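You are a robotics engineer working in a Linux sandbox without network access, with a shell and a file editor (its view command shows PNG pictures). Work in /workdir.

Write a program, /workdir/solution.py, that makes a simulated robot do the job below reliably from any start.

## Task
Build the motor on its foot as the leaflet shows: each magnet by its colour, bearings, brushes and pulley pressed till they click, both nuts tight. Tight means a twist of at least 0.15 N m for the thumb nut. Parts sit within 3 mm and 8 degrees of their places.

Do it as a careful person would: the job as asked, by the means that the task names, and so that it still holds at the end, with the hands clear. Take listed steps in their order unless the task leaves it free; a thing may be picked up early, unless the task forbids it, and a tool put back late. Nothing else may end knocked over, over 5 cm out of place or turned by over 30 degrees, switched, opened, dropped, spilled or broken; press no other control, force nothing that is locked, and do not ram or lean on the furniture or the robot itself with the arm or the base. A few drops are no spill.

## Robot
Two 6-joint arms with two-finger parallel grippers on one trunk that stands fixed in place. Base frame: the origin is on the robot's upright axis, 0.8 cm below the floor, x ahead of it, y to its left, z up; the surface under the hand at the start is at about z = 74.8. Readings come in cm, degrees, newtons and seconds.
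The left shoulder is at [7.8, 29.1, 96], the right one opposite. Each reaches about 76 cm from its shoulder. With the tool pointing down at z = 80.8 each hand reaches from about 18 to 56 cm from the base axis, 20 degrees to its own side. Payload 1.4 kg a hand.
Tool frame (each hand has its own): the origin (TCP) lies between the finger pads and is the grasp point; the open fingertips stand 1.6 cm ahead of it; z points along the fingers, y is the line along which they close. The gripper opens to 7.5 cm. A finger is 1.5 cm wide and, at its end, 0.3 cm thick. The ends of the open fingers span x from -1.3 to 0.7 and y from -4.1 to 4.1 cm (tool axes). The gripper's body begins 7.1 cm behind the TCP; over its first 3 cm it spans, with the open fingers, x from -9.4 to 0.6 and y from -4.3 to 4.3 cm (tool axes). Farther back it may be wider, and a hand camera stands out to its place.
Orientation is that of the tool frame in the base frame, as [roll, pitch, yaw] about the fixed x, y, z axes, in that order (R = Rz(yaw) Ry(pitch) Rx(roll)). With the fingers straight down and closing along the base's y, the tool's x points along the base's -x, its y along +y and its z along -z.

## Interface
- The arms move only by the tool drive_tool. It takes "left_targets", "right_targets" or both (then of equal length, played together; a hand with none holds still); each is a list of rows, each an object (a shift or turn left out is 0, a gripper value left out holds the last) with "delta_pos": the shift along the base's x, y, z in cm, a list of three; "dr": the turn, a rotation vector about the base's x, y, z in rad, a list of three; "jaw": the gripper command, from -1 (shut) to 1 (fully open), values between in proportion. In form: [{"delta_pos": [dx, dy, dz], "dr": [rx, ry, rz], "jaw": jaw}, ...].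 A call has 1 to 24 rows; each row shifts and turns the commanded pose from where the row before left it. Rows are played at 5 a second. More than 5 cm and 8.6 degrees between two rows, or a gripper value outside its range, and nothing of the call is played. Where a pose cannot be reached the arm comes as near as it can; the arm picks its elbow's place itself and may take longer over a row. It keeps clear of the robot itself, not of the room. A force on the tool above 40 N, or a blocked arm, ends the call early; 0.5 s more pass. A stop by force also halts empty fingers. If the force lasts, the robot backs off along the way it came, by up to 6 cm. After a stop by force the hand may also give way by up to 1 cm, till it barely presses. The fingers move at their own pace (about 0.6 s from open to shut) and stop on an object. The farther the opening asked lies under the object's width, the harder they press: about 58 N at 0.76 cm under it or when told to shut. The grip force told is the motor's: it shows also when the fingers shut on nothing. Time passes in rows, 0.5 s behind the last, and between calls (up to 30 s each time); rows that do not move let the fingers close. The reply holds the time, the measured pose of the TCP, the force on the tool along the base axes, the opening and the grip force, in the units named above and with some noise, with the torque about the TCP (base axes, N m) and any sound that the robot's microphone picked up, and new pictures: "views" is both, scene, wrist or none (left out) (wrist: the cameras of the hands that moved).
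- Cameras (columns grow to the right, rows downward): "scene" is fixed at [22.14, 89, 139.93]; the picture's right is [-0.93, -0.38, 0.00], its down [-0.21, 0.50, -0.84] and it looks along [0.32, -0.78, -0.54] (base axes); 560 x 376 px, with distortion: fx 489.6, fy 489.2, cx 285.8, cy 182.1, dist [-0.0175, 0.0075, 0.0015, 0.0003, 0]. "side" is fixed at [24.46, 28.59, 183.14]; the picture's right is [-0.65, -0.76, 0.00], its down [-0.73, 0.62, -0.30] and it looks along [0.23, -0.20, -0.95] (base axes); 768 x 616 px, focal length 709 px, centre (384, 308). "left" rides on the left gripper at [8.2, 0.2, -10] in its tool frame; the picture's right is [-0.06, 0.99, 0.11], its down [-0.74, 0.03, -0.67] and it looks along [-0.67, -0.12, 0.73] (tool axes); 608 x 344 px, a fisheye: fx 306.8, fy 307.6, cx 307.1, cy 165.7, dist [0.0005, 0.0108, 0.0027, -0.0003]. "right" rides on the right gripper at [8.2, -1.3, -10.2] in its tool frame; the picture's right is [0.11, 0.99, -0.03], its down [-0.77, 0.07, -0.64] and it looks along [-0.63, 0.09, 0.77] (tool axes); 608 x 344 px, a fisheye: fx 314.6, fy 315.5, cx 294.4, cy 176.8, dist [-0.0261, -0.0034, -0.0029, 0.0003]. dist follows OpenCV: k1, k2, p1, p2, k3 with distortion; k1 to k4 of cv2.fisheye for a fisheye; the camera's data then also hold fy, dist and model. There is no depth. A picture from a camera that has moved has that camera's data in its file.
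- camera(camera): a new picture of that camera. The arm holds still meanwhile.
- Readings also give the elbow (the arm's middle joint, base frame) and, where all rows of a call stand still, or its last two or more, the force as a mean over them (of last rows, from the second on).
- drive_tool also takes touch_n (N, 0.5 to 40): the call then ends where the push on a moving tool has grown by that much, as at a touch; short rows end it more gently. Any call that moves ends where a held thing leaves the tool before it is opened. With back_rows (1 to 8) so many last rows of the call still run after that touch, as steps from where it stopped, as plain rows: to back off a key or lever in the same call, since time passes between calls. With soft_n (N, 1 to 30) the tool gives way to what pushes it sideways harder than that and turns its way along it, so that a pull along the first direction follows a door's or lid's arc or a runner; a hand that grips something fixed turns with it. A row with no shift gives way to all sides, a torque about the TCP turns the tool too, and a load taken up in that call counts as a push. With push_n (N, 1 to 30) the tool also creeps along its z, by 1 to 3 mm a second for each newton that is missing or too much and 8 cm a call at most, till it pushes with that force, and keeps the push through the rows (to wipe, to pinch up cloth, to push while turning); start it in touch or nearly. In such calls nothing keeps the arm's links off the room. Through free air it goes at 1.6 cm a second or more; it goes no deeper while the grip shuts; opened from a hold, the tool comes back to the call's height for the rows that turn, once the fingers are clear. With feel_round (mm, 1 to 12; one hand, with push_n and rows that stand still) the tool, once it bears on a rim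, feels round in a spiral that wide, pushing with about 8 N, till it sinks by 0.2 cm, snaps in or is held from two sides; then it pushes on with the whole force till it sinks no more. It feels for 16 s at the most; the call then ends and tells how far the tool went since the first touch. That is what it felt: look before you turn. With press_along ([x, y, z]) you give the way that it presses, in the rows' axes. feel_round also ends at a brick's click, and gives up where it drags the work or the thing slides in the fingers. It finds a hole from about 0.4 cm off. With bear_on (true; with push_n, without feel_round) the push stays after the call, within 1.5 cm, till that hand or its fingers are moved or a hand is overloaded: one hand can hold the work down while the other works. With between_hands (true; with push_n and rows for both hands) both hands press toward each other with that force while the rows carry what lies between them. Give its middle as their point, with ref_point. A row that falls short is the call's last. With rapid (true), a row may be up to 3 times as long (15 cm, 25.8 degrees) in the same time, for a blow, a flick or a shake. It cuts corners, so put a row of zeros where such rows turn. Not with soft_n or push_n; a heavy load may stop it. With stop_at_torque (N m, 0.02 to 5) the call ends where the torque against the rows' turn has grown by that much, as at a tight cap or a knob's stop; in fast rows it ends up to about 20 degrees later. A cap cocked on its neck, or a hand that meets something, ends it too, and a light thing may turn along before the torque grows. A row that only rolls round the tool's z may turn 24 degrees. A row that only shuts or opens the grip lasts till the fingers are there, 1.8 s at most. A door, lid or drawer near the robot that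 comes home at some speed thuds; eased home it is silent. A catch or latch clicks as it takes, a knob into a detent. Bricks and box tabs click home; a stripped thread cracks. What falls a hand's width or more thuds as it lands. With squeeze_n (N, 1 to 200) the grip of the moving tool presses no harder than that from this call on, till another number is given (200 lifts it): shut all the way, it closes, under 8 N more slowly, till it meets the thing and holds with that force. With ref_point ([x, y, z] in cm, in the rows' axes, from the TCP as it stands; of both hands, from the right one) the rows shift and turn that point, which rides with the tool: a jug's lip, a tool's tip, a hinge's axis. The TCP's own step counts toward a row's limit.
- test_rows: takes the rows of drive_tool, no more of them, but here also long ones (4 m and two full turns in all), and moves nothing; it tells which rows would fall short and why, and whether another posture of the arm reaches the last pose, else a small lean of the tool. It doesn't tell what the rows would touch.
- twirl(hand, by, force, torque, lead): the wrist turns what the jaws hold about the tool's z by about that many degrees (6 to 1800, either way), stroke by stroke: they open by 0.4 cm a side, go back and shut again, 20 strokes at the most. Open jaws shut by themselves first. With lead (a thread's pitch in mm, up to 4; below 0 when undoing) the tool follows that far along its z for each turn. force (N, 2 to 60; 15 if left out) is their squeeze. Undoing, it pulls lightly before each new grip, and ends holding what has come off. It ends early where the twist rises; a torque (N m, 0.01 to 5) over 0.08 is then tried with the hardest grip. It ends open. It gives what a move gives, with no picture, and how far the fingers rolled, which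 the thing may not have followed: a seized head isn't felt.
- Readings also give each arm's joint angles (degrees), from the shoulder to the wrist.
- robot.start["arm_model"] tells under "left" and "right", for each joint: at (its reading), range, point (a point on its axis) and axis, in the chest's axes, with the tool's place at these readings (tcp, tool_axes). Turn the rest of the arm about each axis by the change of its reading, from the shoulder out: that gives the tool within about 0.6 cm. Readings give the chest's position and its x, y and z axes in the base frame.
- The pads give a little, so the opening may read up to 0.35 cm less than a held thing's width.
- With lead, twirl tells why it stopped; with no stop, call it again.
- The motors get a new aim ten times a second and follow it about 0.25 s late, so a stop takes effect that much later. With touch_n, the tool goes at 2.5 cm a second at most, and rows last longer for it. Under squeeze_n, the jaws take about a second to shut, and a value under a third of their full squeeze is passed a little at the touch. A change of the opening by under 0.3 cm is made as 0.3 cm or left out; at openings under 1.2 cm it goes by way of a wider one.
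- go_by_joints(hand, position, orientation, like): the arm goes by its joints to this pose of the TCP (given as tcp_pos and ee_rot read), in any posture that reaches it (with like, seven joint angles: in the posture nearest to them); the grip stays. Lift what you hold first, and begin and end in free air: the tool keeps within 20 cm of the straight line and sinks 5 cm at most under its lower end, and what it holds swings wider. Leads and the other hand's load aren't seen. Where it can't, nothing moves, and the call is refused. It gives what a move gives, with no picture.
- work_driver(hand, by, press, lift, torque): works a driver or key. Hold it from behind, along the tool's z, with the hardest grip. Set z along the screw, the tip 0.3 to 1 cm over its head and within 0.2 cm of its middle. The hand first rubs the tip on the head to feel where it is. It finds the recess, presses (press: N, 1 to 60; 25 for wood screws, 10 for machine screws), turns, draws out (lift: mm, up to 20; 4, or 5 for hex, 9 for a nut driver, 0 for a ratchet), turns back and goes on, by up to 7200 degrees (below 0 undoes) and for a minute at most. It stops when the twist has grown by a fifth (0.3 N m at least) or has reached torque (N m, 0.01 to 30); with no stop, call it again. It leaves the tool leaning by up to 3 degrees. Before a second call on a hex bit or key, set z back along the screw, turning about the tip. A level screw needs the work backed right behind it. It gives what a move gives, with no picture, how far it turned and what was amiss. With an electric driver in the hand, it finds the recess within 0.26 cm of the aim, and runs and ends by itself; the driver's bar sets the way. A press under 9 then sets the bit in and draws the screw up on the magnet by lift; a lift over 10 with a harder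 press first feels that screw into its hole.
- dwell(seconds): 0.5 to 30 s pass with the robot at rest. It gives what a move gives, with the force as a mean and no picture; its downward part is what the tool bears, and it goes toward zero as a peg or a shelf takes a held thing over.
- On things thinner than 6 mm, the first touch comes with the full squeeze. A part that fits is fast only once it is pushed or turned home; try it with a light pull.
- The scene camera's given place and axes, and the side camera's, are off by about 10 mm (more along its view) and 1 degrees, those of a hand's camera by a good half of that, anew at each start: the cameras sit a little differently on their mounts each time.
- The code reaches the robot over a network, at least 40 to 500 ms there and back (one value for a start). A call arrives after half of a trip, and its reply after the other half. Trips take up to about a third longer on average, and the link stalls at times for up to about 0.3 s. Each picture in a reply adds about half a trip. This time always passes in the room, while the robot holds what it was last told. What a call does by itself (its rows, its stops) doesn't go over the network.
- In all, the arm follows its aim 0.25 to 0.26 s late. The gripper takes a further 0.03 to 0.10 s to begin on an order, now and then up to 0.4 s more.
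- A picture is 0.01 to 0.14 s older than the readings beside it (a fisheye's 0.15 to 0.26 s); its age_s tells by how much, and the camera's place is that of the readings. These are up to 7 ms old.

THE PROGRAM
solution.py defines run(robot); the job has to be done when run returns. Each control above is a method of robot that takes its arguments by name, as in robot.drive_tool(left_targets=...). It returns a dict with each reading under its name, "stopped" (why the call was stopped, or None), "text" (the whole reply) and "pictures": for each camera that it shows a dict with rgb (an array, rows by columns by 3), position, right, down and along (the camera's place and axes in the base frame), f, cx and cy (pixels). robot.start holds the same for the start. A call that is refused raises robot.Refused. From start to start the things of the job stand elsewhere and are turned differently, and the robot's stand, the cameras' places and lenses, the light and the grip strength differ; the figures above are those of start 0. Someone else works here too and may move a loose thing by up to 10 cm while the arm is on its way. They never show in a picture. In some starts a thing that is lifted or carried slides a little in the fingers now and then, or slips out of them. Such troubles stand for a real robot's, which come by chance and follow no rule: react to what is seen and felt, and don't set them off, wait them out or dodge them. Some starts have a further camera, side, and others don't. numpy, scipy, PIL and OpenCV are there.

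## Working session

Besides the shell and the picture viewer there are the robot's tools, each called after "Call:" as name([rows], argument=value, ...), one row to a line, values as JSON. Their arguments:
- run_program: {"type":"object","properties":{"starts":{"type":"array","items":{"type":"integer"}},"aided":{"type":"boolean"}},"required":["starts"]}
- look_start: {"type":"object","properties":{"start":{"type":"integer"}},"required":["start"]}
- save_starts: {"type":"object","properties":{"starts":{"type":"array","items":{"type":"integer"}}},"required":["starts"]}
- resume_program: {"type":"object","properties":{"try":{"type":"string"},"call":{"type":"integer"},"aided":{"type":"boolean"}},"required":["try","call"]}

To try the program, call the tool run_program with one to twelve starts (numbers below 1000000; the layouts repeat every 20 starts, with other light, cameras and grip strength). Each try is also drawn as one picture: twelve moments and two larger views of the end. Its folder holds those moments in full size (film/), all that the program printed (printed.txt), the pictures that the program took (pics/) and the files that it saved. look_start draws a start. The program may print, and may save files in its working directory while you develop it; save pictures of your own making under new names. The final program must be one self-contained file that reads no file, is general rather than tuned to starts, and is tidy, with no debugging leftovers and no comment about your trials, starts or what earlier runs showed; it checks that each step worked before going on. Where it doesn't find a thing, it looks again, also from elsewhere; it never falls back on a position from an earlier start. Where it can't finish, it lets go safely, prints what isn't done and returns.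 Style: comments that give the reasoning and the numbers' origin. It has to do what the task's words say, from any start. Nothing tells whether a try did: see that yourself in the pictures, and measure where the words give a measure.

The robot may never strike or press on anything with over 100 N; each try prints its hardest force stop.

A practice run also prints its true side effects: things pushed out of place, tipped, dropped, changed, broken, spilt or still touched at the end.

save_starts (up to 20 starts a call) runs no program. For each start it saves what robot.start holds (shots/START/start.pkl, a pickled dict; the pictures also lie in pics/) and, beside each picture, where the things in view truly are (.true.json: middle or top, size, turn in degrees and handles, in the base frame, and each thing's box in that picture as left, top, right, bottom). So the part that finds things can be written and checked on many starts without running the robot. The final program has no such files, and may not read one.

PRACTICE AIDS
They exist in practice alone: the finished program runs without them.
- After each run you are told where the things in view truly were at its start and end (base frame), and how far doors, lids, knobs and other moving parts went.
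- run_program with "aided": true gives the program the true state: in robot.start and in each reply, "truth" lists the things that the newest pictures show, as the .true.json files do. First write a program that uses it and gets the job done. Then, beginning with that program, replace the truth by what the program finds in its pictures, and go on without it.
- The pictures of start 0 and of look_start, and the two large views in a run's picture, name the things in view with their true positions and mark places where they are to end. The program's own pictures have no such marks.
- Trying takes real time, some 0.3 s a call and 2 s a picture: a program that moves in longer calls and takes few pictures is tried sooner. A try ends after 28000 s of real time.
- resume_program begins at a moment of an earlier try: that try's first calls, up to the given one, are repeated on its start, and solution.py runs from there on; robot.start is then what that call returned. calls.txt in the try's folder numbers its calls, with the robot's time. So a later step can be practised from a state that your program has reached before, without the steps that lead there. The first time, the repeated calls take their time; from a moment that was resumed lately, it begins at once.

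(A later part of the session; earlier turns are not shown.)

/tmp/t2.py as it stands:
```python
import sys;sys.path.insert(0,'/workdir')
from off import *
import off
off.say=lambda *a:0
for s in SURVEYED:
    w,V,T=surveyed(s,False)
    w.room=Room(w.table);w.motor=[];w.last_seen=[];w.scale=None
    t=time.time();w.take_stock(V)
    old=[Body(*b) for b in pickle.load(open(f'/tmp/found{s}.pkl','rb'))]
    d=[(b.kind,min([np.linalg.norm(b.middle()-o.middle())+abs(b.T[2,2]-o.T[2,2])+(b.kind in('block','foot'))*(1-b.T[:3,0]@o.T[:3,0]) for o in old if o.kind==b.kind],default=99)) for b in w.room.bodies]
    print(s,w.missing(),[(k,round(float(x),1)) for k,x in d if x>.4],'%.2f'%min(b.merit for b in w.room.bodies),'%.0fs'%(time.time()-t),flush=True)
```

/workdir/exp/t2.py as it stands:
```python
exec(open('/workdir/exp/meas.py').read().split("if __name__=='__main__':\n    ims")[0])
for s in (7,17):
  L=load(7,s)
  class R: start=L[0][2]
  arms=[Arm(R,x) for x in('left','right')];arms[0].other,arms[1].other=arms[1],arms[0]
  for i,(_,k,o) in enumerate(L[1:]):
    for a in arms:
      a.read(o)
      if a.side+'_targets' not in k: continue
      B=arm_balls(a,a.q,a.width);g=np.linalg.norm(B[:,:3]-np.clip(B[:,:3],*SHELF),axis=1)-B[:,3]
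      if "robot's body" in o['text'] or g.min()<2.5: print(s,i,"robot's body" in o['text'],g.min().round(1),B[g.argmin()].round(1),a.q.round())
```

```bash
cd /workdir && cat src/d_shapes.py src/e_table.py
```

```text
# ---------------------------------------------------------------- shapes of the parts

def circle(radius, x=0.0, y=0.0, start=0.0, end=360.0):
    whole = end - start >= 360
    a = np.radians(np.linspace(start, end, int((end - start) / (7.5 if radius > 0.7 else 15)) + (not whole), endpoint=not whole))
    return np.c_[x + radius * np.cos(a), y + radius * np.sin(a)]


def oblong(length, width, x=0.0, y=0.0, turn=0.0):
    corners = np.array([[-1, -1], [1, -1], [1, 1], [-1, 1]]) * [length / 2, width / 2] + [x, y]
    return corners @ about(UP, turn)[:2, :2].T


def sector(inner, outer, middle, half):
    span = {"start": middle - half, "end": middle + half}
    return np.vstack([circle(outer, **span), circle(inner, **span)[::-1]])


def hull(*outlines):
    points = np.vstack(outlines)
    return points[ConvexHull(points).vertices]


class Prism:
    """An outline with holes, drawn out along z from low to high."""
    CELL, RIM = 0.04, 2.0

    def __init__(self, colour, low, high, outline, *holes):
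        self.colour, self.low, self.high = colour, low, high
        self.loops = [outline] + [hole[::-1] for hole in holes]
        self.box = np.array([[*outline.min(0), low], [*outline.max(0), high]])
        self.field = None

    def corners(self):
        return np.vstack([np.c_[self.loops[0], np.full(len(self.loops[0]), z)] for z in (self.low, self.high)])

    def flat_distance(self, xy):
        origin = self.box[0, :2] - self.RIM
        if self.field is None:
            size = ((self.box[1, :2] + self.RIM - origin) / self.CELL).astype(int) + 2
            cells = (np.stack(np.meshgrid(*map(np.arange, size)), -1) * self.CELL + origin).astype(np.float32)
            nearest, inside = np.full(cells.shape[:2], np.inf), np.zeros(cells.shape[:2], bool)
            for loop in self.loops:
                for a, b in zip(loop, np.roll(loop, -1, 0)):
                    x, y, d = cells[..., 0] - a[0], cells[..., 1] - a[1], b - a
                    t = np.clip((x * d[0] + y * d[1]) / (d @ d), 0, 1)
                    nearest = np.minimum(nearest, (x - t * d[0]) ** 2 + (y - t * d[1]) ** 2)
                    inside ^= ((cells[..., 1] < a[1]) != (cells[..., 1] < b[1])) & ((x * d[1] < y * d[0]) == (d[1] > 0))
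            self.field = (np.sqrt(nearest) * np.where(inside, -1, 1)).astype(np.float32)
        within = np.clip(xy, origin, self.box[1, :2] + self.RIM)
        d, beyond = sample(self.field, (within - origin) / self.CELL), np.linalg.norm(xy - within, axis=-1)
        return np.where(beyond > 0, np.hypot(d, beyond), d)

    def distance(self, points):
        flat = self.flat_distance(points[..., :2])
        tall = np.maximum(self.low - points[..., 2], points[..., 2] - self.high)
        return np.where((flat > 0) & (tall > 0), np.hypot(flat, tall), np.maximum(flat, tall))

    def entry(self, origins, rays, shrink=0.0):
        """How far each ray runs before it is inside; infinite if it misses."""
        with np.errstate(divide="ignore", invalid="ignore"):
            a, b = (self.box[0] + shrink - origins) / rays, (self.box[1] - shrink - origins) / rays
        first, last = np.maximum(np.minimum(a, b).max(-1), 0), np.maximum(a, b).min(-1)
        out, through = np.full(len(rays), np.inf), np.flatnonzero(first < last)
        if len(through) and self.high - self.low > 2 * shrink:
            first, last = first[through, None], last[through, None]
            t = first + (last - first) * np.linspace(0, 1, int(min((last - first).max() / 0.08, 60)) + 2)
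            xy = np.broadcast_to(origins, rays.shape)[through, None, :2] + t[..., None] * rays[through, None, :2]
            out[through] = np.where(self.flat_distance(xy) < -shrink, t, np.inf).min(1)
        return out

    def edges(self, eye, spacing):
        """Points, directions and outward normals along the rims, the corners and the outline as seen from eye."""
        out = []
        for loop in self.loops:
            sides = np.roll(loop, -1, 0) - loop
            lengths, ahead = np.linalg.norm(sides, axis=1), unit(sides)
            normals, ends = ahead[:, ::-1] * [1, -1], np.cumsum(lengths)
            count = max(int(ends[-1] / spacing), 8)
            along = (np.arange(count) + 0.5) * ends[-1] / count
            k = np.searchsorted(ends, along)
            xy, zero = loop[k] + ahead[k] * (along - ends[k] + lengths[k])[:, None], np.zeros(count)
            for z, face in ((self.low, -1), (self.high, 1)):
                out.append(np.c_[xy, zero + z, ahead[k], zero, normals[k], zero + face])
            facing = ((eye[:2] - loop) * normals).sum(1) > 0
            corner = (facing != np.roll(facing, 1)) | (facing & ((normals * np.roll(normals, 1, 0)).sum(1) < 0.7))
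            count = int((self.high - self.low) / spacing)
            for k in np.flatnonzero(corner) if count else ():
                row = np.tile([*loop[k], 0, 0, 0, 1, *unit(normals[k] + normals[k - 1]), 0], (count, 1))
                row[:, 2] = self.low + (np.arange(count) + 0.5) * (self.high - self.low) / count
                out.append(row)
        return np.vstack(out)


class Shape:
    def __init__(self, *prisms):
        self.prisms = prisms
        self.box = np.array([np.min([p.box[0] for p in prisms], 0), np.max([p.box[1] for p in prisms], 0)])
        self.middle, self.radius = self.box.mean(0), np.linalg.norm(self.box[1] - self.box[0]) / 2
        corners = np.vstack([p.corners() for p in prisms])
        self.corners = corners[ConvexHull(corners).vertices]

    def distance(self, points):
        return np.min([p.distance(points) for p in self.prisms], 0)


STUD, WINDOW, POCKET, SLOTS = 3.9, 1.95, -4.2, (0.8, 5.0)
SHAPES = {
    "foot": Shape(
        Prism("dark", 0, 0.3, oblong(9.0, 5.0)), Prism("dark", 0.3, 1.18, oblong(12.34, 8.34)),
        Prism("red", 1.18, 1.2, oblong(4.08, 0.82, 0, -3.54)), Prism("blue", 1.18, 1.2, oblong(4.08, 0.82, 0, 3.54)),
        Prism("light", 1.18, 1.53, circle(2.9)), Prism("light", 1.53, 2.17, circle(1.77), circle(1.29)),
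        Prism("light", 1.53, 2.17, sector(1.7, 2.59, 0, 26)), Prism("light", 1.53, 2.17, sector(1.7, 2.59, 180, 26)),
        Prism("steel", 1.18, 9.55, circle(0.23, STUD)), Prism("steel", 1.18, 9.55, circle(0.23, -STUD))),
    "bearing": Shape(Prism("steel", 0, 0.8, circle(1.19), circle(0.44)), Prism("orange", -0.01, 0.81, circle(1.0), circle(0.64))),
    "red magnet": Shape(Prism("red", 0, 4.4, sector(1.97, 2.55, 90, 58))),
    "blue magnet": Shape(Prism("blue", 0, 4.4, sector(1.97, 2.55, 90, 58))),
    "armature": Shape(
        Prism("steel", 0, 10.88, circle(0.39)), Prism("copper", 1.1, 4.7, circle(1.4)), Prism("steel", 1.5, 4.1, circle(1.66)),
        Prism("copper", 4.7, 5.08, circle(2.33))),
    "spacer": Shape(Prism("brass", 0, 0.8, circle(0.79), circle(0.43))),
    "can": Shape(Prism("steel", 0, 6.2, circle(2.89), circle(2.65))),
    "shield": Shape(
        Prism("light", 0, 0.85, hull(circle(2.9), circle(0.9, STUD), circle(0.9, -STUD)), circle(0.48), circle(0.29, STUD),
              circle(0.29, -STUD), oblong(0.84, 0.65, 0, WINDOW), oblong(0.84, 0.65, 0, -WINDOW)),
        Prism("light", 0.85, 1.28, circle(1.43), circle(1.23))),
    "brush": Shape(Prism("dark", 0, 1.72, oblong(0.8, 0.56)), Prism("yellow", 1.72, 2.95, oblong(1.18, 0.8))),
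    "nut": Shape(Prism("brass", 0, 0.4, circle(0.6), circle(0.28)), Prism("brass", 0.4, 1.3, circle(1.08), circle(0.28))),
    "fan": Shape(
        Prism("cream", 0, 2.0, circle(0.92), circle(0.42)), Prism("cream", 0.8, 1.0, circle(2.5), circle(0.6)),
        *[Prism("cream", 1.0, 1.8, oblong(1.7, 0.19, 1.64, 0, 45 * k)) for k in range(8)]),
    "pulley": Shape(
        Prism("dark", 0, 0.2, circle(1.2), circle(0.6)), Prism("dark", 0, 1.4, circle(0.85), circle(0.43)),
        Prism("dark", 1.2, 1.4, circle(1.2), circle(0.6))),
    "block": Shape(
        Prism("wood", 0, 0.6, oblong(14.0, 5.0)),
        Prism("wood", 0, 2.4, oblong(15.0, 6.0), circle(1.75, POCKET), *(oblong(0.9, 0.7, x) for x in SLOTS))),
}


class Body:
    """A thing in the room: a shape, its size against the nominal one, and its pose."""

    def __init__(self, kind, T, scale):
        self.kind, self.shape, self.T, self.scale = kind, SHAPES[kind], T, scale
        self.tried = False             # a magnet that has been tried on the foot is known end from end

    def at(self, T):
        return Body(self.kind, T, self.scale)

    def local(self, points):
        return (points - self.T[:3, 3]) @ self.T[:3, :3] / self.scale

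    def world(self, points):
        return apply(self.T, np.asarray(points) * self.scale)

    def middle(self):
        return self.world(self.shape.middle)

    def corners(self):
        return self.world(self.shape.corners)

    def covers(self, points):
        """Which points lie within the body's length and width."""
        return (np.abs(self.local(points)[..., :2]) < self.shape.box[1, :2]).all(-1)

    def distance(self, points, exact_within=3.0):
        p = self.local(points)
        d = np.linalg.norm(np.maximum(np.maximum(self.shape.box[0] - p, p - self.shape.box[1]), 0), axis=-1)
        near = d < exact_within
        if near.any():
            d[near] = self.shape.distance(p[near])
        return d * self.scale

    def entries(self, origins, rays, shrink=0.0):
        origins, rays = self.local(origins), rays @ self.T[:3, :3]
        out = np.full((len(self.shape.prisms), len(rays)), np.inf)
        near = np.linalg.norm(np.cross(self.shape.middle - origins, rays), axis=-1) < self.shape.radius
        if near.any():
            origins = np.broadcast_to(origins, rays.shape)[near]
            out[:, near] = [p.entry(origins, rays[near], shrink) for p in self.shape.prisms]
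        return out * self.scale

    def edges(self, eye):
        """The edges that the body itself doesn't hide from eye, about four pixels apart."""
        local = self.local(eye)
        spacing = max(np.linalg.norm(local - self.shape.middle) / 75, 0.15)
        rows = np.vstack([p.edges(local, spacing) for p in self.shape.prisms])
        # A rim that goes on flush into a neighbouring prism is no edge.
        real = self.shape.distance(rows[:, :3] + rows[:, 6:] * [0.06, 0.06, -0.005]) > 0
        points = self.world(rows[real, :3])
        seen = np.isinf(self.entries(points, unit(eye - points), 0.025).min(0))
        return points[seen], rows[real][seen, 3:6] @ self.T[:3, :3].T


# ---------------------------------------------------------------- shape of the hand

class Convex:
    """A convex piece of the hand in tool axes; it rides along y with `slide` times the opening."""

    def __init__(self, corners, slide=0.0):
        self.corners, self.slide = np.array(corners, float), np.array([0, slide, 0])
        self.planes = np.unique(ConvexHull(self.corners).equations.round(5), axis=0)

    def blocks(self, a, b, width, swell):
        """Which of the straight lines from the points a to b pass through the piece."""
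        da, db = ((p - self.slide * width) @ self.planes[:, :3].T + self.planes[:, 3] - swell for p in (a, b))
        t = da / (da - db + 1e-12)
        first, last = np.where(da > 0, t, 0).max(-1), np.where(db > 0, t, 1).min(-1)
        return (first < last) & ~((da > 0) & (db > 0)).any(-1)


def brick(xs, ys, zs, slide=0.0):
    return Convex(list(itertools.product(xs, ys, zs)), slide)


FINGER_END = [[0.7, 0, 1.6], [-0.3, 0, 1.6], [0.7, 0.2, 1.6], [-0.3, 0.2, 1.6], [0.7, 0, -1.6], [0.7, 0.75, -1.6], [-3.8, 0, -1.6], [-3.8, 0.75, -1.6]]
FINGER_ROOT = FINGER_END[4:] + [[0.7, 2.35, -5.5], [0.7, 2.35, -7], [0.7, 0.3, -7], [-9.4, 0.3, -7], [-9.4, 2.35, -7], [-9.4, 2.35, -5.5], [-9.4, 0.2, -3.6], [-9.4, 1.6, -3.6]]
FINGERS = [Convex(np.array(piece) * [1, side, 1], side / 2) for piece in (FINGER_END, FINGER_ROOT) for side in (1, -1)]
HAND = FINGERS + [
    brick((-4.4, 0.7), (-2.4, 3.6), (-8.0, -6.6), -0.5), brick((-9.4, -4.4), (-3.6, 2.4), (-8.0, -6.6), 0.5),
    brick((-9.6, 0.7), (-4.3, 4.3), (-10.1, -7.4)), brick((-9.6, -1.4), (-3, 3), (-20, -10))]
# Corners of the two fingers' outlines as their own camera sees them: from the pad's back edge over the tip to the root.
FINGER_OUTLINES = {side: np.array([[-3.8, 0.12, -2.22], [-0.57, -0.01, 1.57], [0.62, 0.02, 1.61], [0.65, 0.27, 1.63],
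                                   [0.64, 0.77, -1.08], *root])
                   for side, root in ((1, [[0.69, 2.51, -5.32], [0.61, 2.4, -6.5]]), (-1, [[0.66, 2.41, -5.1], [1.12, 2.05, -6.5]]))}
SHUT = -0.22                           # the pads give when they meet, though the opening reads 0


def hand_mask(arm, width):
    """1 where a picture shows the room: not the own fingers, and not the black beyond the fisheye's circle."""
    free = np.zeros(arm.lens.shape, np.uint8)
    free[2:-2, 2:-2] = 1
    for piece in HAND[:-1]:
        corners = apply(inverse(arm.mount), piece.corners + piece.slide * width)
        lines = corners[:, None] + (corners[None] - corners[:, None]) * np.array([0, 0.25, 0.5])[:, None, None, None]
        cv2.fillConvexPoly(free, cv2.convexHull(arm.lens.project(lines.reshape(-1, 3)).round().astype(np.int32)), 0)
    return cv2.erode(free * arm.lens.lit, disc(3)).astype(np.float32)


# ---------------------------------------------------------------- the table's grain as a map

GRID = 8                               # map cells per cm: a hand camera's resolution from 38 cm
MAP_LOW, MAP_SIZE = np.array([16.0, -72.0]), (76 * GRID, 160 * GRID)
BLOCK = 24                             # cells per patch: 3 cm hold several streaks of the grain
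# What the calibrated arm model leaves open: degrees per joint, then rad and cm at the camera.
JOINT_DOUBT = np.array([0.14, 0.1, 0.1, 0.16, 0.16, 0.2])
POSE_DOUBT = np.array([0.001] * 3 + [0.03] * 3)


class View:
    """One picture of a hand camera with the arm's state; T is the best estimate of the camera's pose."""

    def __init__(self, arm, picture):
        self.arm, self.lens, self.rgb = arm, arm.lens, np.ascontiguousarray(picture["rgb"])
        self.q = arm.kin.refine(arm.q, stated_pose(picture) @ inverse(arm.stated_mount))
        self.slack, self.width = arm.slack.copy(), arm.width
        self.T = self.predicted()
        self.other_hand = (arm.other.tool(), arm.other.width)
        self.floats = None

    @property
    def free(self):
        return hand_mask(self.arm, self.width)

    def image(self):
        if self.floats is None:
            self.floats = self.rgb.astype(np.float32)
        return self.floats

    def hands(self):
        return (self.T @ inverse(self.arm.mount), self.width), self.other_hand

    def angles(self):
        return self.q + self.arm.bend(self.q) - self.slack

    def predicted(self):
        return self.arm.kin.forward(self.angles()) @ self.arm.mount

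    def jacobian(self):
        return self.arm.kin.jacobian(self.angles(), self.T[:3, 3]) * math.radians(1)

    def doubt(self):
        J = self.jacobian() * JOINT_DOUBT
        return J @ J.T + np.diag(POSE_DOUBT ** 2)

    def project(self, points):
        return self.lens.project((points - self.T[:3, 3]) @ self.T[:3, :3])

    def shows(self, uv):
        return sample(self.free, uv) > 0.99

    def logs(self):
        return np.log(blur(self.rgb.astype(np.float32), 0.9) + 8)


def tints(logs):
    """Two colour measures free of brightness: the first is even all over the table, the second shows its grain."""
    return logs @ np.array([[-0.4, 1.0], [1.0, -0.7], [-0.6, -0.3]], np.float32)


class Grain:
    """The grain on a piece of the map, with weights that say where it is known."""

    def __init__(self, texture, weight, soft=0.0):
        self.texture = blur(texture, soft) if soft else texture
        self.weight = weight
        self.inner = cv2.erode((weight > 0).astype(np.float32), disc(2))
        self.dx, self.dy = cv2.Sobel(self.texture, -1, 1, 0) / 8, cv2.Sobel(self.texture, -1, 0, 1) / 8

    def flow(self, other):
        """Patch centres, how far the other's grain lies from this one's there (cells), and root weights."""
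        rows, columns = (n // BLOCK for n in self.texture.shape)
        both = self.inner * other.inner

        def mean(x):
            return cv2.resize((x * both)[:rows * BLOCK, :columns * BLOCK], (columns, rows), interpolation=cv2.INTER_AREA)

        full = mean(1) > 0.5
        if not full.any():
            return np.zeros((0, 2)), np.zeros((0, 2)), np.zeros((0, 2, 2))
        change = self.texture - other.texture
        # Products of the two pictures' gradients: their noise is independent and drops out.
        mixed = mean(self.dx * other.dy + self.dy * other.dx) / 2
        H = np.stack([mean(self.dx * other.dx), mixed, mixed, mean(self.dy * other.dy)], -1)[full].reshape(-1, 2, 2).astype(float)
        pull = np.stack([mean((self.dx + other.dx) * change), mean((self.dy + other.dy) * change)], -1)[full] / 2
        values, vectors = np.linalg.eigh(H)
        noise = mean(change * change)[full] + 1e-7
        good = (values[:, 0] > 1e-9) & (mean(self.texture * other.texture)[full] > 0.6 * noise)
        # About 20 independent samples lie in a patch.
        weight = np.sqrt(20 * values[good] / noise[good, None])[..., None] * vectors[good].transpose(0, 2, 1) * GRID
        return (np.argwhere(full)[good][:, ::-1] + 0.5) * BLOCK, np.linalg.solve(H[good], pull[good][..., None])[..., 0], weight


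class Table:
    """The table top's height and grain. Matching pictures on it finds where the cameras truly were."""

    def __init__(self, height):
        self.z = height
        self.tint = {}
        self.sum, self.weight = np.zeros(MAP_SIZE[::-1], np.float32), np.zeros(MAP_SIZE[::-1], np.float32)

    def points(self, cells):
        xy = cells / GRID + MAP_LOW
        return np.concatenate([xy, np.full(xy.shape[:-1] + (1,), self.z)], -1)

    def learn_colour(self, views):
        for side in {view.arm.side for view in views}:
            seen = []
            for view in views:
                if view.arm.side == side:
                    uv, sharp = self.lookup(view)
                    uv = uv[::8, 14 * GRID:46 * GRID:8][sharp[::8, 14 * GRID:46 * GRID:8] > 0]
                    seen.append(sample(tints(view.logs()), uv[view.shows(uv)]))
            self.tint[side] = np.median(np.concatenate(seen), 0)

    def lookup(self, view, window=None):
        """For each map cell its pixel in the view, and a weight that falls with the pixel's size on the table."""
        (x0, y0), (x1, y1) = window or ((0, 0), MAP_SIZE)
        coarse = np.stack(np.meshgrid(np.arange(x0, x1, 4), np.arange(y0, y1, 4)), -1) + 1.5
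        points = self.points(coarse)
        stretch = ((points - view.T[:3, 3]) ** 2).sum(-1) / max(view.T[2, 3] - self.z, 0.1)
        fine = cv2.resize(np.dstack([view.project(points), stretch]).astype(np.float32), (x1 - x0, y1 - y0))
        return np.ascontiguousarray(fine[..., :2]), (fine[..., 2] < 110) / (1 + (fine[..., 2] / 45) ** 4)

    def grain(self, view, window=None):
        logs = view.logs()
        tint = tints(logs)
        edge = np.sqrt((cv2.Sobel(logs, -1, 1, 0) ** 2 + cv2.Sobel(logs, -1, 0, 1) ** 2).sum(-1)) / 8
        bare = (np.abs(tint[..., 0] - self.tint[view.arm.side][0]) < 0.08) & (edge < 0.06)
        bare = cv2.morphologyEx(bare.astype(np.uint8), cv2.MORPH_CLOSE, disc(1)) * view.free
        bare = cv2.erode(bare, disc(2))
        uv, sharp = self.lookup(view, window)
        known = ((cv2.remap(bare, uv, None, cv2.INTER_LINEAR) > 0.99) & (sharp > 0)).astype(np.float32)
        flat = cv2.remap(np.ascontiguousarray(tint[..., 1]), uv, None, cv2.INTER_LINEAR) * known
        # A band pass: without the sensor's grain, and without the slow changes of the light.
        texture = blur(flat, 1) / (blur(known, 1) + 1e-5) - blur(flat, 6) / (blur(known, 6) + 1e-5)
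        return texture * known, (known * sharp).astype(np.float32)

    def rays(self, view, cells):
        return unit(apply(inverse(view.T), self.points(cells)))

    def hits(self, T, rays):
        """Where a camera's rays meet the table, and how that changes as the camera turns and shifts."""
        d = rays @ T[:3, :3].T
        reach = d * ((self.z - T[2, 3]) / d[:, 2:])
        slide = np.concatenate([np.tile(np.eye(2), (len(d), 1, 1)), (-d[:, :2] / d[:, 2:])[..., None]], -1)
        return T[:2, 3] + reach[:, :2], np.concatenate([np.cross(reach[:, None], slide), slide], -1)

    def coarse_matches(self, views):
        """Features of the grain, for pictures that may still be 10 cm out of register."""
        sift, found, matches = cv2.SIFT_create(contrastThreshold=0.02, edgeThreshold=30), [], []
        for view in views:
            texture, weight = self.grain(view)
            image = np.clip(128 + 2000 * texture, 0, 255).astype(np.uint8)
            keys = list({k.pt: k for k in sift.detect(image, cv2.erode((weight > 0).astype(np.uint8), disc(4)))}.values())
            for key in keys:
                key.angle = 0
            keys, codes = sift.compute(image, keys)
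            found.append((np.array([k.pt for k in keys]), codes))
        for i, j in itertools.combinations(range(len(views)), 2):
            if min(len(found[i][0]), len(found[j][0])) < 10:
                continue
            pairs = [a for a, b in cv2.BFMatcher().knnMatch(found[i][1], found[j][1], 2) if a.distance < 0.8 * b.distance]
            a, b = found[i][0][[p.queryIdx for p in pairs]], found[j][0][[p.trainIdx for p in pairs]]
            near = np.linalg.norm(a - b, axis=1) < 15 * GRID
            if near.sum() < 8:
                continue
            warp, agree = cv2.estimateAffine2D(a[near], b[near], ransacReprojThreshold=5)
            if warp is not None and agree.sum() >= 8 and np.abs(warp[:, :2] - np.eye(2)).max() < 0.5:
                keep = np.flatnonzero(near)[agree[:, 0] > 0]
                matches.append((i, j, self.rays(views[i], a[keep]), self.rays(views[j], b[keep]),
                                np.tile(np.eye(2) / 0.15, (len(keep), 1, 1))))
        return matches

    def fine_matches(self, views):
        grains, matches = [Grain(*self.grain(view)) for view in views], []
        for i, j in itertools.combinations(range(len(views)), 2):
            cells, shift, weight = grains[i].flow(grains[j])
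            if len(cells) >= 4:
                matches.append((i, j, self.rays(views[i], cells - shift / 2), self.rays(views[j], cells + shift / 2), weight))
        return matches

    def adjust(self, arms, views, matches, rounds):
        """Least squares over the cameras' poses, each arm's joint offsets and camera mount, and the table's height."""
        count = len(views)
        size = 6 * count + 15 * len(arms) + 1
        heights = [view.T[2, 3] - self.z for view in views]
        for left in range(rounds, 0, -1):
            H, g = np.zeros((size, size)), np.zeros(size)

            def add(index, J, r, information=None):
                JT = J.T if information is None else J.T @ information
                H[np.ix_(index, index)] += JT @ J
                g[index] += JT @ r

            for i, j, a, b, weight in matches:
                (x, Ja), (y, Jb) = self.hits(views[i].T, a), self.hits(views[j].T, b)
                # Misses count relative to the cameras' height, or shrinking everything would lessen them.
                height = views[i].T[2, 3] + views[j].T[2, 3] - 2 * self.z
                weight = weight * (heights[i] + heights[j]) / height
                r, J = (weight @ (x - y)[..., None])[..., 0], weight @ np.concatenate([Ja, -Jb], -1)
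                J[..., [5, 11]] -= r[..., None] / height
                J = np.concatenate([J, -J[..., [5]] - J[..., [11]]], -1)
                trust = 1 / np.hypot(1, np.linalg.norm(r, axis=1) / max(2, 1.6 ** (left - 2)))
                add(np.r_[6 * i:6 * i + 6, 6 * j:6 * j + 6, size - 1],
                    (J * trust[:, None, None]).reshape(-1, 13), (r * trust[:, None]).ravel())
            for i, view in enumerate(views):
                first = 6 * count + 15 * arms.index(view.arm)
                axes = np.kron(np.eye(2), view.arm.kin.forward(view.angles())[:3, :3])
                add(np.r_[6 * i:6 * i + 6, first:first + 15], np.hstack([np.eye(6), -view.jacobian(), -axes, -np.eye(6)[:, 3:]]),
                    difference(view.T, view.predicted()), np.linalg.inv(view.doubt()))
            for k, arm in enumerate(arms):
                first = 6 * count + 15 * k
                add(np.r_[first:first + 6], np.eye(6), arm.offset, np.diag(np.array([0.4, 0.3, 0.3, 2.5, 2.5, 2.5]) ** -2))
                add(np.r_[first + 6:first + 12], np.eye(6), difference(arm.mount, arm.seen_mount), arm.mount_information)
                add(np.r_[first + 12:first + 15], np.eye(3), arm.kin.shift, np.diag(np.array([1.5, 0.6, 0.3]) ** -2))
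                # In a working posture the fingertips lie only some millimetres from their reading.
                J = np.hstack([arm.kin.jacobian(WORKING)[3:] * math.radians(1), np.eye(3)])
                add(np.r_[first:first + 6, first + 12:first + 15], J, J @ np.r_[arm.offset, arm.kin.shift], np.eye(3) / 0.4 ** 2)
            H[-1, -1] += 0.1
            step = -np.linalg.solve(H, g)
            for i, view in enumerate(views):
                view.T = moved(view.T, step[6 * i:6 * i + 6])
            for k, arm in enumerate(arms):
                first = 6 * count + 15 * k
                arm.offset = arm.offset + step[first:first + 6]
                arm.mount = moved(arm.mount, step[first + 6:first + 12])
                arm.kin.shift = arm.kin.shift + step[first + 12:first + 15]
            self.z += step[-1]

    def calibrate(self, arms, views):
        self.learn_colour(views)
        self.adjust(arms, views, self.coarse_matches(views), 10)
        for _ in range(2):
            self.adjust(arms, views, self.fine_matches(views), 3)
        for view in views:
            texture, weight = self.grain(view)
            self.sum += texture * weight
            self.weight += weight

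    def register(self, view):
        """Corrects a new picture's camera pose by the map; the arm's model fills in what the grain leaves open."""
        middle = (view.T[:2, 3] + 16 * view.T[:2, 2] - MAP_LOW) * GRID
        low = np.clip((middle - 30 * GRID).astype(int), 0, np.array(MAP_SIZE) - 60 * GRID)
        window = (tuple(low), tuple(low + 60 * GRID))
        cut = np.s_[low[1]:low[1] + 60 * GRID, low[0]:low[0] + 60 * GRID]
        mapped = self.sum[cut] / (self.weight[cut] + 1e-6)
        # Far from the survey's postures the model is off by up to a centimetre, more than a streak of the grain is wide.
        expected, information = view.predicted(), np.linalg.inv(4 * view.doubt())
        match = cv2.matchTemplate(np.pad(mapped, 3 * GRID), np.multiply(*self.grain(view, window)), cv2.TM_CCORR_NORMED)
        if match.max() > 0.17:                                      # by chance it reaches about 0.1
            view.T = shifted(view.T, np.r_[np.array(cv2.minMaxLoc(match)[3]) / GRID - 3, 0])
        for soft in (2.0, 0.8, 0.0):
            texture, known = self.grain(view, window)
            cells, shift, weight = Grain(texture, known, soft).flow(Grain(mapped, self.weight[cut], soft))
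            rays, places = self.rays(view, cells + low - shift / 2), self.points(cells + low + shift / 2)[:, :2]
            for tolerance in (12, 5, 2, 2):
                x, J = self.hits(view.T, rays)
                r = (weight @ (x - places)[..., None])[..., 0]
                trust = 1 / np.hypot(1, np.linalg.norm(r, axis=1) / tolerance)
                J, r = (weight @ J * trust[:, None, None]).reshape(-1, 6), (r * trust[:, None]).ravel()
                H = J.T @ J + information
                view.T = moved(view.T, -np.linalg.solve(H, J.T @ r + information @ difference(view.T, expected)))
        view.information, view.sure = H, len(cells) > 15
        view.patches = len(cells)  # dbg
```

```bash
cd /workdir && for i in $(seq 1 55); do pgrep -f /tmp/t2.py >/dev/null || break; sleep 10; done; cat /tmp/t2.out | head -20
```

```text
0 [] [] 0.50 52s
1 [] [] 0.49 45s
2 [] [] 0.55 38s
3 [] [] 0.57 39s
4 [] [] 0.60 32s
5 [] [] 0.46 51s
6 [] [] 0.42 60s
7 [] [] 0.58 20s
8 [] [] 0.53 29s
9 [] [] 0.54 34s
10 [] [] 0.56 20s
11 [] [] 0.49 34s
12 [] [] 0.51 26s
13 [] [] 0.54 31s
14 [] [] 0.55 23s
18 [] [] 0.51 41s
```

Call:
run_program(starts=[42,43,67,70,72,77,78,79,94], aided=true)

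```text
start 42: the program ran to its end; ended at 2904 s after 1598 calls; force stops 0; side effects: none; picture: runs/035_start42/film.png
truly, at the start (base frame, cm): motor foot middle [53.7, -6.0, 79.5], turned -179.0 degrees; copper armature middle [40.4, -13.0, 80.2], turned 43.0 degrees; brass spacer middle [61.8, 38.8, 75.1], turned -130.0 degrees; steel motor can middle [50.1, 29.9, 77.8], turned -7.0 degrees; end shield middle [37.4, 12.6, 75.4], turned -119.0 degrees; cooling fan middle [57.0, -36.5, 75.7], turned 17.0 degrees; ball bearing middle [44.5, -20.9, 75.1], turned -28.0 degrees; red magnet middle [54.4, 5.4, 76.9], turned -69.0 degrees; blue magnet middle [45.7, 18.8, 75.5], turned -139.0 degrees; ball bearing middle [30.7, -30.2, 75.1], turned 3.0 degrees; yellow carbon brush middle [61.1, -23.5, 77.0], turned 129.0 degrees; yellow carbon brush middle [63.8, -26.7, 77.0], turned -44.0 degrees; thumb nut middle [42.1, -4.2, 75.4], turned -98.0 degrees; thumb nut middle [62.6, -39.7, 75.4], turned 180.0 degrees; black pulley middle [43.8, 34.2, 75.4], turned 142.0 degrees
truly, at the end (base frame, cm): motor foot middle [37.2, -0.6, 79.5], turned 166.0 degrees; copper armature middle [37.2, -0.7, 82.0], turned 89.0 degrees; brass spacer middle [37.2, -0.6, 82.1], turned -163.0 degrees; steel motor can middle [37.2, -0.6, 79.5], turned -60.0 degrees; end shield middle [37.2, -0.6, 83.2], turned 166.0 degrees; cooling fan middle [57.0, -36.5, 75.7], turned 17.0 degrees; ball bearing middle [37.2, -0.6, 76.9], turned 48.0 degrees; red magnet middle [37.6, 1.0, 78.6], turned 168.0 degrees; ball bearing middle [37.2, -0.6, 83.8], turned -38.0 degrees; yellow carbon brush middle [37.6, 1.3, 83.2], turned 166.0 degrees; yellow carbon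 brush middle [36.7, -2.5, 83.2], turned -16.0 degrees; thumb nut middle [33.4, 0.3, 84.2], turned -60.0 degrees; thumb nut middle [41.0, -1.6, 84.3], turned 91.0 degrees; black pulley middle [43.8, 34.2, 75.4], turned 142.0 degrees; scrap tray middle [50.7, 63.9, 76.0], turned -83.0 degrees; parts block middle [60.2, -22.8, 75.9], turned -51.0 degrees
Trouble: there is no room to turn the nut.
Trouble: there is no room to turn the nut.
Trouble: there is no room to turn the nut.
Trouble: the nut doesn't come tight.
Trouble: there is no room to turn the nut.
GAVE UP the second nut
clicks 6 []

start 43: the program ran to its end; ended at 3112 s after 1989 calls; force stops 0; side effects: none; picture: runs/035_start43/film.png
truly, at the start (base frame, cm): motor foot middle [55.5, 13.9, 78.1], turned 25.0 degrees; copper armature middle [33.5, 7.1, 78.8], turned -161.0 degrees; brass spacer middle [29.7, -10.0, 73.7], turned -18.0 degrees; steel motor can middle [54.4, 27.1, 76.4], turned 11.0 degrees; end shield middle [59.4, 39.5, 74.0], turned 115.0 degrees; cooling fan middle [28.9, 21.4, 74.3], turned 28.0 degrees; ball bearing middle [48.3, 1.3, 73.7], turned -177.0 degrees; red magnet middle [39.5, 54.6, 74.1], turned -147.0 degrees; blue magnet middle [47.9, 35.1, 74.1], turned 89.0 degrees; ball bearing middle [39.1, 1.2, 73.7], turned 139.0 degrees; yellow carbon brush middle [43.6, 5.7, 73.7], turned 41.0 degrees; yellow carbon brush middle [70.6, -3.0, 75.6], turned 109.0 degrees; thumb nut middle [41.9, 29.1, 74.0], turned 87.0 degrees; thumb nut middle [57.6, -5.5, 74.0], turned -80.0 degrees; black pulley middle [40.5, 35.3, 74.0], turned -28.0 degrees
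truly, at the end (base frame, cm): motor foot middle [34.7, -8.0, 78.1], turned 1.0 degrees; copper armature middle [34.6, -8.0, 80.6], turned -116.0 degrees; brass spacer middle [34.6, -8.0, 80.6], turned -142.0 degrees; steel motor can middle [34.7, -8.1, 78.0], turned 2.0 degrees; end shield middle [34.6, -8.0, 81.8], turned -179.0 degrees; cooling fan middle [34.6, -8.0, 83.7], turned -82.0 degrees; ball bearing middle [34.7, -8.0, 75.4], turned -91.0 degrees; red magnet middle [34.7, -9.7, 77.1], turned 0.0 degrees; blue magnet middle [34.6, -6.3, 77.1], turned 1.0 degrees; ball bearing middle [34.6, -8.0, 82.3], turned -116.0 degrees; yellow carbon brush middle [34.6, -6.1, 81.8], turned -2.0 degrees; yellow carbon brush middle [34.6, -10.0, 81.8], turned -180.0 degrees; thumb nut middle [30.8, -8.1, 82.6], turned 150.0 degrees; thumb nut middle [38.6, -8.0, 82.6], turned -142.0 degrees; black pulley middle [34.6, -8.0, 85.5], turned -77.0 degrees
Trouble: the blue magnet didn't stay where it was set down.
Trouble: the shield slipped out.
clicks 7 []

start 67: the program ran to its end; ended at 3540 s after 2019 calls; force stops 0; side effects: none; picture: runs/035_start67/film.png
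truly, at the start (base frame, cm): motor foot middle [55.1, 3.9, 79.8], turned -88.0 degrees; copper armature middle [41.6, -9.2, 80.5], turned -23.0 degrees; brass spacer middle [62.2, -31.8, 75.2], turned 116.0 degrees; steel motor can middle [65.8, 26.6, 78.0], turned 66.0 degrees; end shield middle [50.9, 36.0, 75.4], turned -89.0 degrees; cooling fan middle [42.5, 18.1, 75.8], turned 3.0 degrees; ball bearing middle [30.3, -7.2, 75.2], turned 132.0 degrees; red magnet middle [37.4, 8.5, 75.6], turned 113.0 degrees; blue magnet middle [43.6, -28.3, 75.6], turned -110.0 degrees; ball bearing middle [37.2, -22.1, 75.2], turned -65.0 degrees; yellow carbon brush middle [56.8, -7.3, 75.2], turned -147.0 degrees; yellow carbon brush middle [58.0, -24.4, 77.1], turned 85.0 degrees; thumb nut middle [55.3, 18.6, 75.4], turned -46.0 degrees; thumb nut middle [46.8, -10.8, 75.4], turned -88.0 degrees; black pulley middle [42.8, 30.7, 75.5], turned 118.0 degrees; parts block middle [58.5, -19.2, 76.0], turned -95.0 degrees
truly, at the end (base frame, cm): motor foot middle [34.6, 4.9, 79.8], turned 8.0 degrees; copper armature middle [34.6, 4.8, 82.4], turned 23.0 degrees; brass spacer middle [34.6, 4.9, 82.4], turned 164.0 degrees; steel motor can middle [34.6, 4.9, 79.7], turned 28.0 degrees; end shield middle [34.6, 4.8, 83.7], turned -172.0 degrees; cooling fan middle [34.6, 4.8, 85.7], turned -32.0 degrees; ball bearing middle [34.6, 4.9, 77.0], turned 19.0 degrees; yellow carbon brush middle [34.9, 2.8, 83.6], turned -172.0 degrees; yellow carbon brush middle [34.3, 6.9, 83.6], turned -170.0 degrees; thumb nut middle [30.6, 4.3, 84.5], turned -156.0 degrees; thumb nut middle [38.7, 5.4, 84.5], turned 83.0 degrees; black pulley middle [34.6, 4.8, 87.6], turned 111.0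 degrees; parts block middle [58.3, -19.2, 76.0], turned -96.0 degrees
Trouble: the pulley isn't where it was.
clicks 7 []

start 70: the program ran to its end; ended at 3369 s after 1924 calls; force stops 0; side effects: none; picture: runs/035_start70/film.png
truly, at the start (base frame, cm): motor foot middle [50.3, 16.5, 78.8], turned -154.0 degrees; copper armature middle [42.0, -7.0, 79.5], turned 178.0 degrees; brass spacer middle [64.0, 24.6, 74.4], turned -23.0 degrees; steel motor can middle [52.1, 40.1, 77.1], turned 51.0 degrees; end shield middle [31.4, 38.2, 74.6], turned 120.0 degrees; cooling fan middle [32.7, 25.8, 75.0], turned 23.0 degrees; ball bearing middle [37.9, 11.4, 74.4], turned 112.0 degrees; red magnet middle [43.4, 63.9, 74.7], turned -34.0 degrees; blue magnet middle [53.0, 32.6, 74.7], turned 81.0 degrees; ball bearing middle [55.2, 6.5, 74.4], turned -177.0 degrees; yellow carbon brush middle [68.6, 19.4, 74.4], turned -63.0 degrees; yellow carbon brush middle [68.1, 9.9, 74.4], turned -68.0 degrees; thumb nut middle [48.0, -0.5, 74.6], turned -148.0 degrees; thumb nut middle [59.2, -11.3, 74.6], turned 105.0 degrees; black pulley middle [61.5, 57.6, 74.7], turned 4.0 degrees
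truly, at the end (base frame, cm): motor foot middle [34.9, 4.6, 78.8], turned -165.0 degrees; copper armature middle [34.9, 4.6, 81.4], turned -178.0 degrees; brass spacer middle [34.9, 4.6, 81.4], turned -30.0 degrees; steel motor can middle [34.8, 4.6, 78.7], turned 57.0 degrees; end shield middle [34.9, 4.6, 82.6], turned -165.0 degrees; cooling fan middle [34.9, 4.6, 84.6], turned 71.0 degrees; ball bearing middle [34.9, 4.6, 76.1], turned 73.0 degrees; red magnet middle [34.4, 6.3, 77.8], turned -164.0 degrees; blue magnet middle [35.3, 2.9, 77.8], turned -163.0 degrees; ball bearing middle [34.9, 4.6, 83.1], turned 168.0 degrees; yellow carbon brush middle [34.3, 6.6, 82.6], turned 15.0 degrees; yellow carbon brush middle [35.4, 2.7, 82.6], turned -166.0 degrees; thumb nut middle [31.0, 3.5, 83.4], turned 79.0 degrees; thumb nut middle [38.7, 5.6, 83.4], turned 46.0 degrees; black pulley middle [34.9, 4.6, 86.4], turned -84.0 degrees
Trouble: the bearing isn't where it was.
clicks 7 []

start 72: the program ran to its end; ended at 1694 s after 786 calls; force stops 0; side effects: none; picture: runs/035_start72/film.png
truly, at the start (base frame, cm): motor foot middle [62.0, 12.2, 78.1], turned -15.0 degrees; copper armature middle [48.2, -7.1, 78.7], turned -7.0 degrees; brass spacer middle [33.2, 22.8, 74.0], turned -59.0 degrees; steel motor can middle [51.3, 36.7, 76.5], turned -94.0 degrees; end shield middle [42.6, 24.3, 74.3], turned -167.0 degrees; cooling fan middle [50.7, 2.4, 74.6], turned 53.0 degrees; ball bearing middle [54.3, -17.4, 74.0], turned 156.0 degrees; red magnet middle [57.0, 0.6, 74.4], turned -17.0 degrees; blue magnet middle [68.2, 30.1, 74.4], turned 62.0 degrees; ball bearing middle [48.4, -22.0, 74.0], turned -19.0 degrees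; yellow carbon brush middle [63.0, -8.0, 74.6], turned 72.0 degrees; yellow carbon brush middle [65.0, -16.8, 75.7], turned 100.0 degrees; thumb nut middle [44.6, 14.2, 74.3], turned -162.0 degrees; thumb nut middle [37.3, 37.2, 74.3], turned -146.0 degrees; black pulley middle [39.7, -12.2, 74.3], turned -104.0 degrees
truly, at the end (base frame, cm): motor foot middle [36.1, 4.2, 78.1], turned -1.0 degrees; copper armature middle [36.1, 4.2, 80.4], turned 84.0 degrees; brass spacer middle [36.1, 4.3, 80.4], turned -30.0 degrees; steel motor can middle [40.8, 4.5, 80.3], turned 167.0 degrees; end shield middle [42.6, 24.3, 74.3], turned -167.0 degrees; cooling fan middle [51.4, 26.2, 74.6], turned 142.0 degrees; ball bearing middle [36.1, 4.2, 75.6], turned -155.0 degrees; red magnet middle [36.1, 2.6, 77.2], turned -2.0 degrees; blue magnet middle [36.2, 5.8, 77.2], turned -1.0 degrees; ball bearing middle [48.4, -22.0, 74.0], turned -19.0 degrees; yellow carbon brush middle [63.0, -8.0, 74.6], turned 72.0 degrees; yellow carbon brush middle [65.0, -16.8, 75.7], turned 100.0 degrees; thumb nut middle [41.1, 32.2, 74.3], turned -162.0 degrees; thumb nut middle [37.3, 37.2, 74.3], turned -146.0 degrees; black pulley middle [39.7, -12.2, 74.3], turned -104.0 degrees
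Trouble: the can slipped out.
Trouble: no can is found.
Trouble: no can is found.
Trouble: no can is found.
Trouble: no can is found.
GAVE UP the can
clicks 3 []

start 77: the program ran to its end; ended at 3268 s after 1789 calls; force stops 0; side effects: none; picture: runs/035_start77/film.png
truly, at the start (base frame, cm): motor foot middle [53.1, 5.4, 78.0], turned 95.0 degrees; copper armature middle [37.5, 5.4, 78.7], turned 121.0 degrees; brass spacer middle [35.8, -22.9, 73.6], turned 169.0 degrees; steel motor can middle [31.6, 20.0, 76.3], turned 155.0 degrees; end shield middle [67.4, 45.3, 73.9], turned -1.0 degrees; cooling fan middle [52.7, 33.9, 74.2], turned -161.0 degrees; ball bearing middle [42.3, -4.3, 73.6], turned -38.0 degrees; red magnet middle [65.0, 22.2, 74.0], turned 176.0 degrees; blue magnet middle [55.5, 23.8, 74.0], turned -67.0 degrees; ball bearing middle [37.2, 14.1, 73.6], turned -118.0 degrees; yellow carbon brush middle [68.3, -10.0, 73.6], turned -18.0 degrees; yellow carbon brush middle [59.7, -19.1, 75.5], turned 101.0 degrees; thumb nut middle [45.8, -12.7, 73.9], turned 10.0 degrees; thumb nut middle [52.1, -19.2, 73.9], turned 77.0 degrees; black pulley middle [44.7, 27.1, 73.9], turned -70.0 degrees
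truly, at the end (base frame, cm): motor foot middle [36.4, 2.2, 78.0], turned -179.0 degrees; copper armature middle [36.4, 2.2, 80.5], turned 132.0 degrees; brass spacer middle [36.4, 2.2, 80.5], turned -111.0 degrees; steel motor can middle [36.4, 2.2, 77.9], turned -176.0 degrees; end shield middle [36.4, 2.2, 81.7], turned 2.0 degrees; cooling fan middle [36.4, 2.2, 83.6], turned -130.0 degrees; ball bearing middle [36.4, 2.2, 82.2], turned 37.0 degrees; red magnet middle [36.4, 3.9, 77.0], turned -179.0 degrees; blue magnet middle [36.5, 0.5, 77.0], turned -180.0 degrees; ball bearing middle [36.4, 2.2, 75.3], turned -66.0 degrees; yellow carbon brush middle [36.4, 0.3, 81.6], turned -179.0 degrees; yellow carbon brush middle [36.3, 4.2, 81.6], turned -179.0 degrees; thumb nut middle [32.5, 2.1, 82.5], turned -47.0 degrees; thumb nut middle [40.3, 2.2, 82.5], turned 21.0 degrees; black pulley middle [36.4, 2.2, 85.4], turned -100.0 degrees; parts block middle [58.5, -14.4, 74.4], turned -79.0 degrees
clicks 7 []

start 78: the program ran to its end; ended at 3651 s after 2231 calls; force stops 0; side effects: none; picture: runs/035_start78/film.png
truly, at the start (base frame, cm): motor foot middle [52.9, 26.3, 79.4], turned 16.0 degrees; copper armature middle [38.0, 4.5, 80.1], turned 159.0 degrees; brass spacer middle [48.9, -1.1, 74.7], turned -6.0 degrees; steel motor can middle [35.1, 29.3, 77.6], turned 137.0 degrees; end shield middle [37.0, 16.8, 75.0], turned -102.0 degrees; cooling fan middle [44.9, 68.3, 75.3], turned 19.0 degrees; ball bearing middle [44.0, 9.0, 74.7], turned 158.0 degrees; red magnet middle [54.1, -15.4, 75.1], turned 76.0 degrees; blue magnet middle [42.7, 48.5, 75.1], turned 96.0 degrees; ball bearing middle [44.0, 21.7, 74.7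], turned 112.0 degrees; yellow carbon brush middle [60.9, 14.2, 74.7], turned 10.0 degrees; yellow carbon brush middle [62.8, 10.7, 74.7], turned -58.0 degrees; thumb nut middle [55.9, 35.7, 75.0], turned 119.0 degrees; thumb nut middle [54.1, -2.2, 75.0], turned -25.0 degrees; black pulley middle [46.1, 40.7, 75.0], turned -4.0 degrees
truly, at the end (base frame, cm): motor foot middle [34.8, 8.0, 79.4], turned 6.0 degrees; copper armature middle [34.8, 8.0, 82.0], turned -166.0 degrees; brass spacer middle [34.8, 8.0, 82.1], turned 68.0 degrees; steel motor can middle [34.8, 8.0, 79.3], turned 74.0 degrees; end shield middle [34.8, 8.0, 83.3], turned 6.0 degrees; cooling fan middle [34.8, 8.0, 85.4], turned -41.0 degrees; ball bearing middle [34.8, 8.0, 76.5], turned 70.0 degrees; red magnet middle [35.0, 6.2, 78.3], turned 6.0 degrees; ball bearing middle [34.8, 8.0, 83.9], turned 144.0 degrees; yellow carbon brush middle [35.0, 5.9, 83.3], turned -174.0 degrees; yellow carbon brush middle [34.6, 10.1, 83.3], turned 6.0 degrees; thumb nut middle [30.7, 7.6, 84.1], turned 27.0 degrees; thumb nut middle [39.0, 8.5, 84.1], turned -6.0 degrees; black pulley middle [34.8, 8.0, 87.2], turned -43.0 degrees; parts block middle [55.3, 10.7, 75.6], turned -76.0 degrees
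Trouble: the blue magnet didn't stay where it was set down.
Trouble: the right arm finds no free way.
Trouble: the right arm finds no free way.
clicks 7 []

start 79: the program ran to its end; ended at 3623 s after 2092 calls; force stops 0; side effects: none; picture: runs/035_start79/film.png
truly, at the start (base frame, cm): motor foot middle [57.2, -7.1, 78.3], turned -121.0 degrees; copper armature middle [52.9, -47.3, 79.0], turned -30.0 degrees; brass spacer middle [49.4, -34.0, 73.9], turned 119.0 degrees; steel motor can middle [59.7, 38.6, 76.6], turned 146.0 degrees; end shield middle [54.8, 16.4, 74.2], turned -55.0 degrees; cooling fan middle [37.5, -34.6, 74.5], turned 138.0 degrees; ball bearing middle [47.2, -17.6, 73.9], turned -5.0 degrees; red magnet middle [38.8, 36.8, 74.3], turned 10.0 degrees; blue magnet middle [65.0, 18.0, 74.3], turned 102.0 degrees; ball bearing middle [34.5, -28.4, 73.9], turned -33.0 degrees; yellow carbon brush middle [49.6, -3.6, 73.9], turned 12.0 degrees; yellow carbon brush middle [54.8, -35.3, 75.8], turned 93.0 degrees; thumb nut middle [46.0, -28.9, 74.2], turned -95.0 degrees; thumb nut middle [74.7, 9.3, 74.2], turned 119.0 degrees; black pulley middle [45.2, 7.6, 74.2], turned 44.0 degrees; parts block middle [55.0, -30.4, 74.7], turned -92.0 degrees
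truly, at the end (base frame, cm): motor foot middle [36.9, -5.1, 78.3], turned 177.0 degrees; copper armature middle [36.9, -5.1, 80.7], turned -20.0 degrees; brass spacer middle [36.9, -5.1, 80.8], turned -155.0 degrees; steel motor can middle [36.9, -5.2, 78.2], turned 93.0 degrees; end shield middle [36.9, -5.1, 81.9], turned -4.0 degrees; cooling fan middle [36.8, -5.1, 83.9], turned 175.0 degrees; ball bearing middle [36.9, -5.1, 75.6], turned 22.0 degrees; red magnet middle [37.0, -3.4, 77.3], turned 177.0 degrees; blue magnet middle [36.8, -6.8, 77.3], turned 177.0 degrees; ball bearing middle [36.9, -5.1, 82.5], turned 51.0 degrees; yellow carbon brush middle [37.0, -3.2, 81.9], turned -4.0 degrees; yellow carbon brush middle [36.7, -7.0, 81.9], turned 178.0 degrees; thumb nut middle [33.0, -4.9, 82.7], turned -36.0 degrees; thumb nut middle [40.8, -5.3, 82.7], turned -56.0 degrees; black pulley middle [36.9, -5.1, 85.6], turned -22.0 degrees; parts block middle [54.9, -30.3, 74.7], turned -93.0 degrees
Trouble: the nut didn't stay where it was set down.
Trouble: the nut isn't where it was.
clicks 7 []

start 94: the program ran to its end; ended at 3454 s after 1948 calls; force stops 0; side effects: none; picture: runs/035_start94/film.png
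truly, at the start (base frame, cm): motor foot middle [57.8, 1.3, 79.6], turned -43.0 degrees; copper armature middle [29.1, -2.3, 80.3], turned -129.0 degrees; brass spacer middle [63.5, -8.0, 75.0], turned -136.0 degrees; steel motor can middle [62.5, 40.3, 77.8], turned 32.0 degrees; end shield middle [32.9, 12.1, 75.2], turned 106.0 degrees; cooling fan middle [59.9, 15.6, 75.6], turned 109.0 degrees; ball bearing middle [37.5, -2.5, 75.0], turned -152.0 degrees; red magnet middle [49.3, 20.1, 75.3], turned -32.0 degrees; blue magnet middle [58.3, 24.5, 75.3], turned 162.0 degrees; ball bearing middle [51.2, -25.0, 75.0], turned 7.0 degrees; yellow carbon brush middle [60.8, -11.8, 75.0], turned 75.0 degrees; yellow carbon brush middle [51.9, -9.5, 75.6], turned -119.0 degrees; thumb nut middle [42.8, 30.6, 75.2], turned -119.0 degrees; thumb nut middle [39.4, -7.2, 75.2], turned 129.0 degrees; black pulley middle [40.8, -20.8, 75.3], turned -24.0 degrees; parts block middle [51.3, -13.3, 75.8], turned -96.0 degrees
truly, at the end (base frame, cm): motor foot middle [34.1, 14.7, 79.6], turned 17.0 degrees; copper armature middle [34.1, 14.7, 82.2], turned -144.0 degrees; brass spacer middle [34.0, 14.7, 82.3], turned 14.0 degrees; steel motor can middle [34.0, 14.8, 79.5], turned -32.0 degrees; end shield middle [34.1, 14.6, 83.5], turned -163.0 degrees; cooling fan middle [34.1, 14.7, 85.6], turned 111.0 degrees; ball bearing middle [34.1, 14.7, 76.8], turned -177.0 degrees; red magnet middle [34.6, 13.0, 78.6], turned 17.0 degrees; blue magnet middle [33.5, 16.5, 78.6], turned 16.0 degrees; ball bearing middle [34.1, 14.6, 84.1], turned -6.0 degrees; yellow carbon brush middle [34.7, 12.7, 83.5], turned -164.0 degrees; yellow carbon brush middle [33.5, 16.6, 83.5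], turned 16.0 degrees; thumb nut middle [38.1, 15.9, 84.4], turned -22.0 degrees; thumb nut middle [30.1, 13.5, 84.4], turned -22.0 degrees; black pulley middle [34.1, 14.7, 87.5], turned -33.0 degrees; parts block middle [51.1, -13.5, 75.8], turned -96.0 degrees
Trouble: the shield slipped out.
clicks 7 []
```

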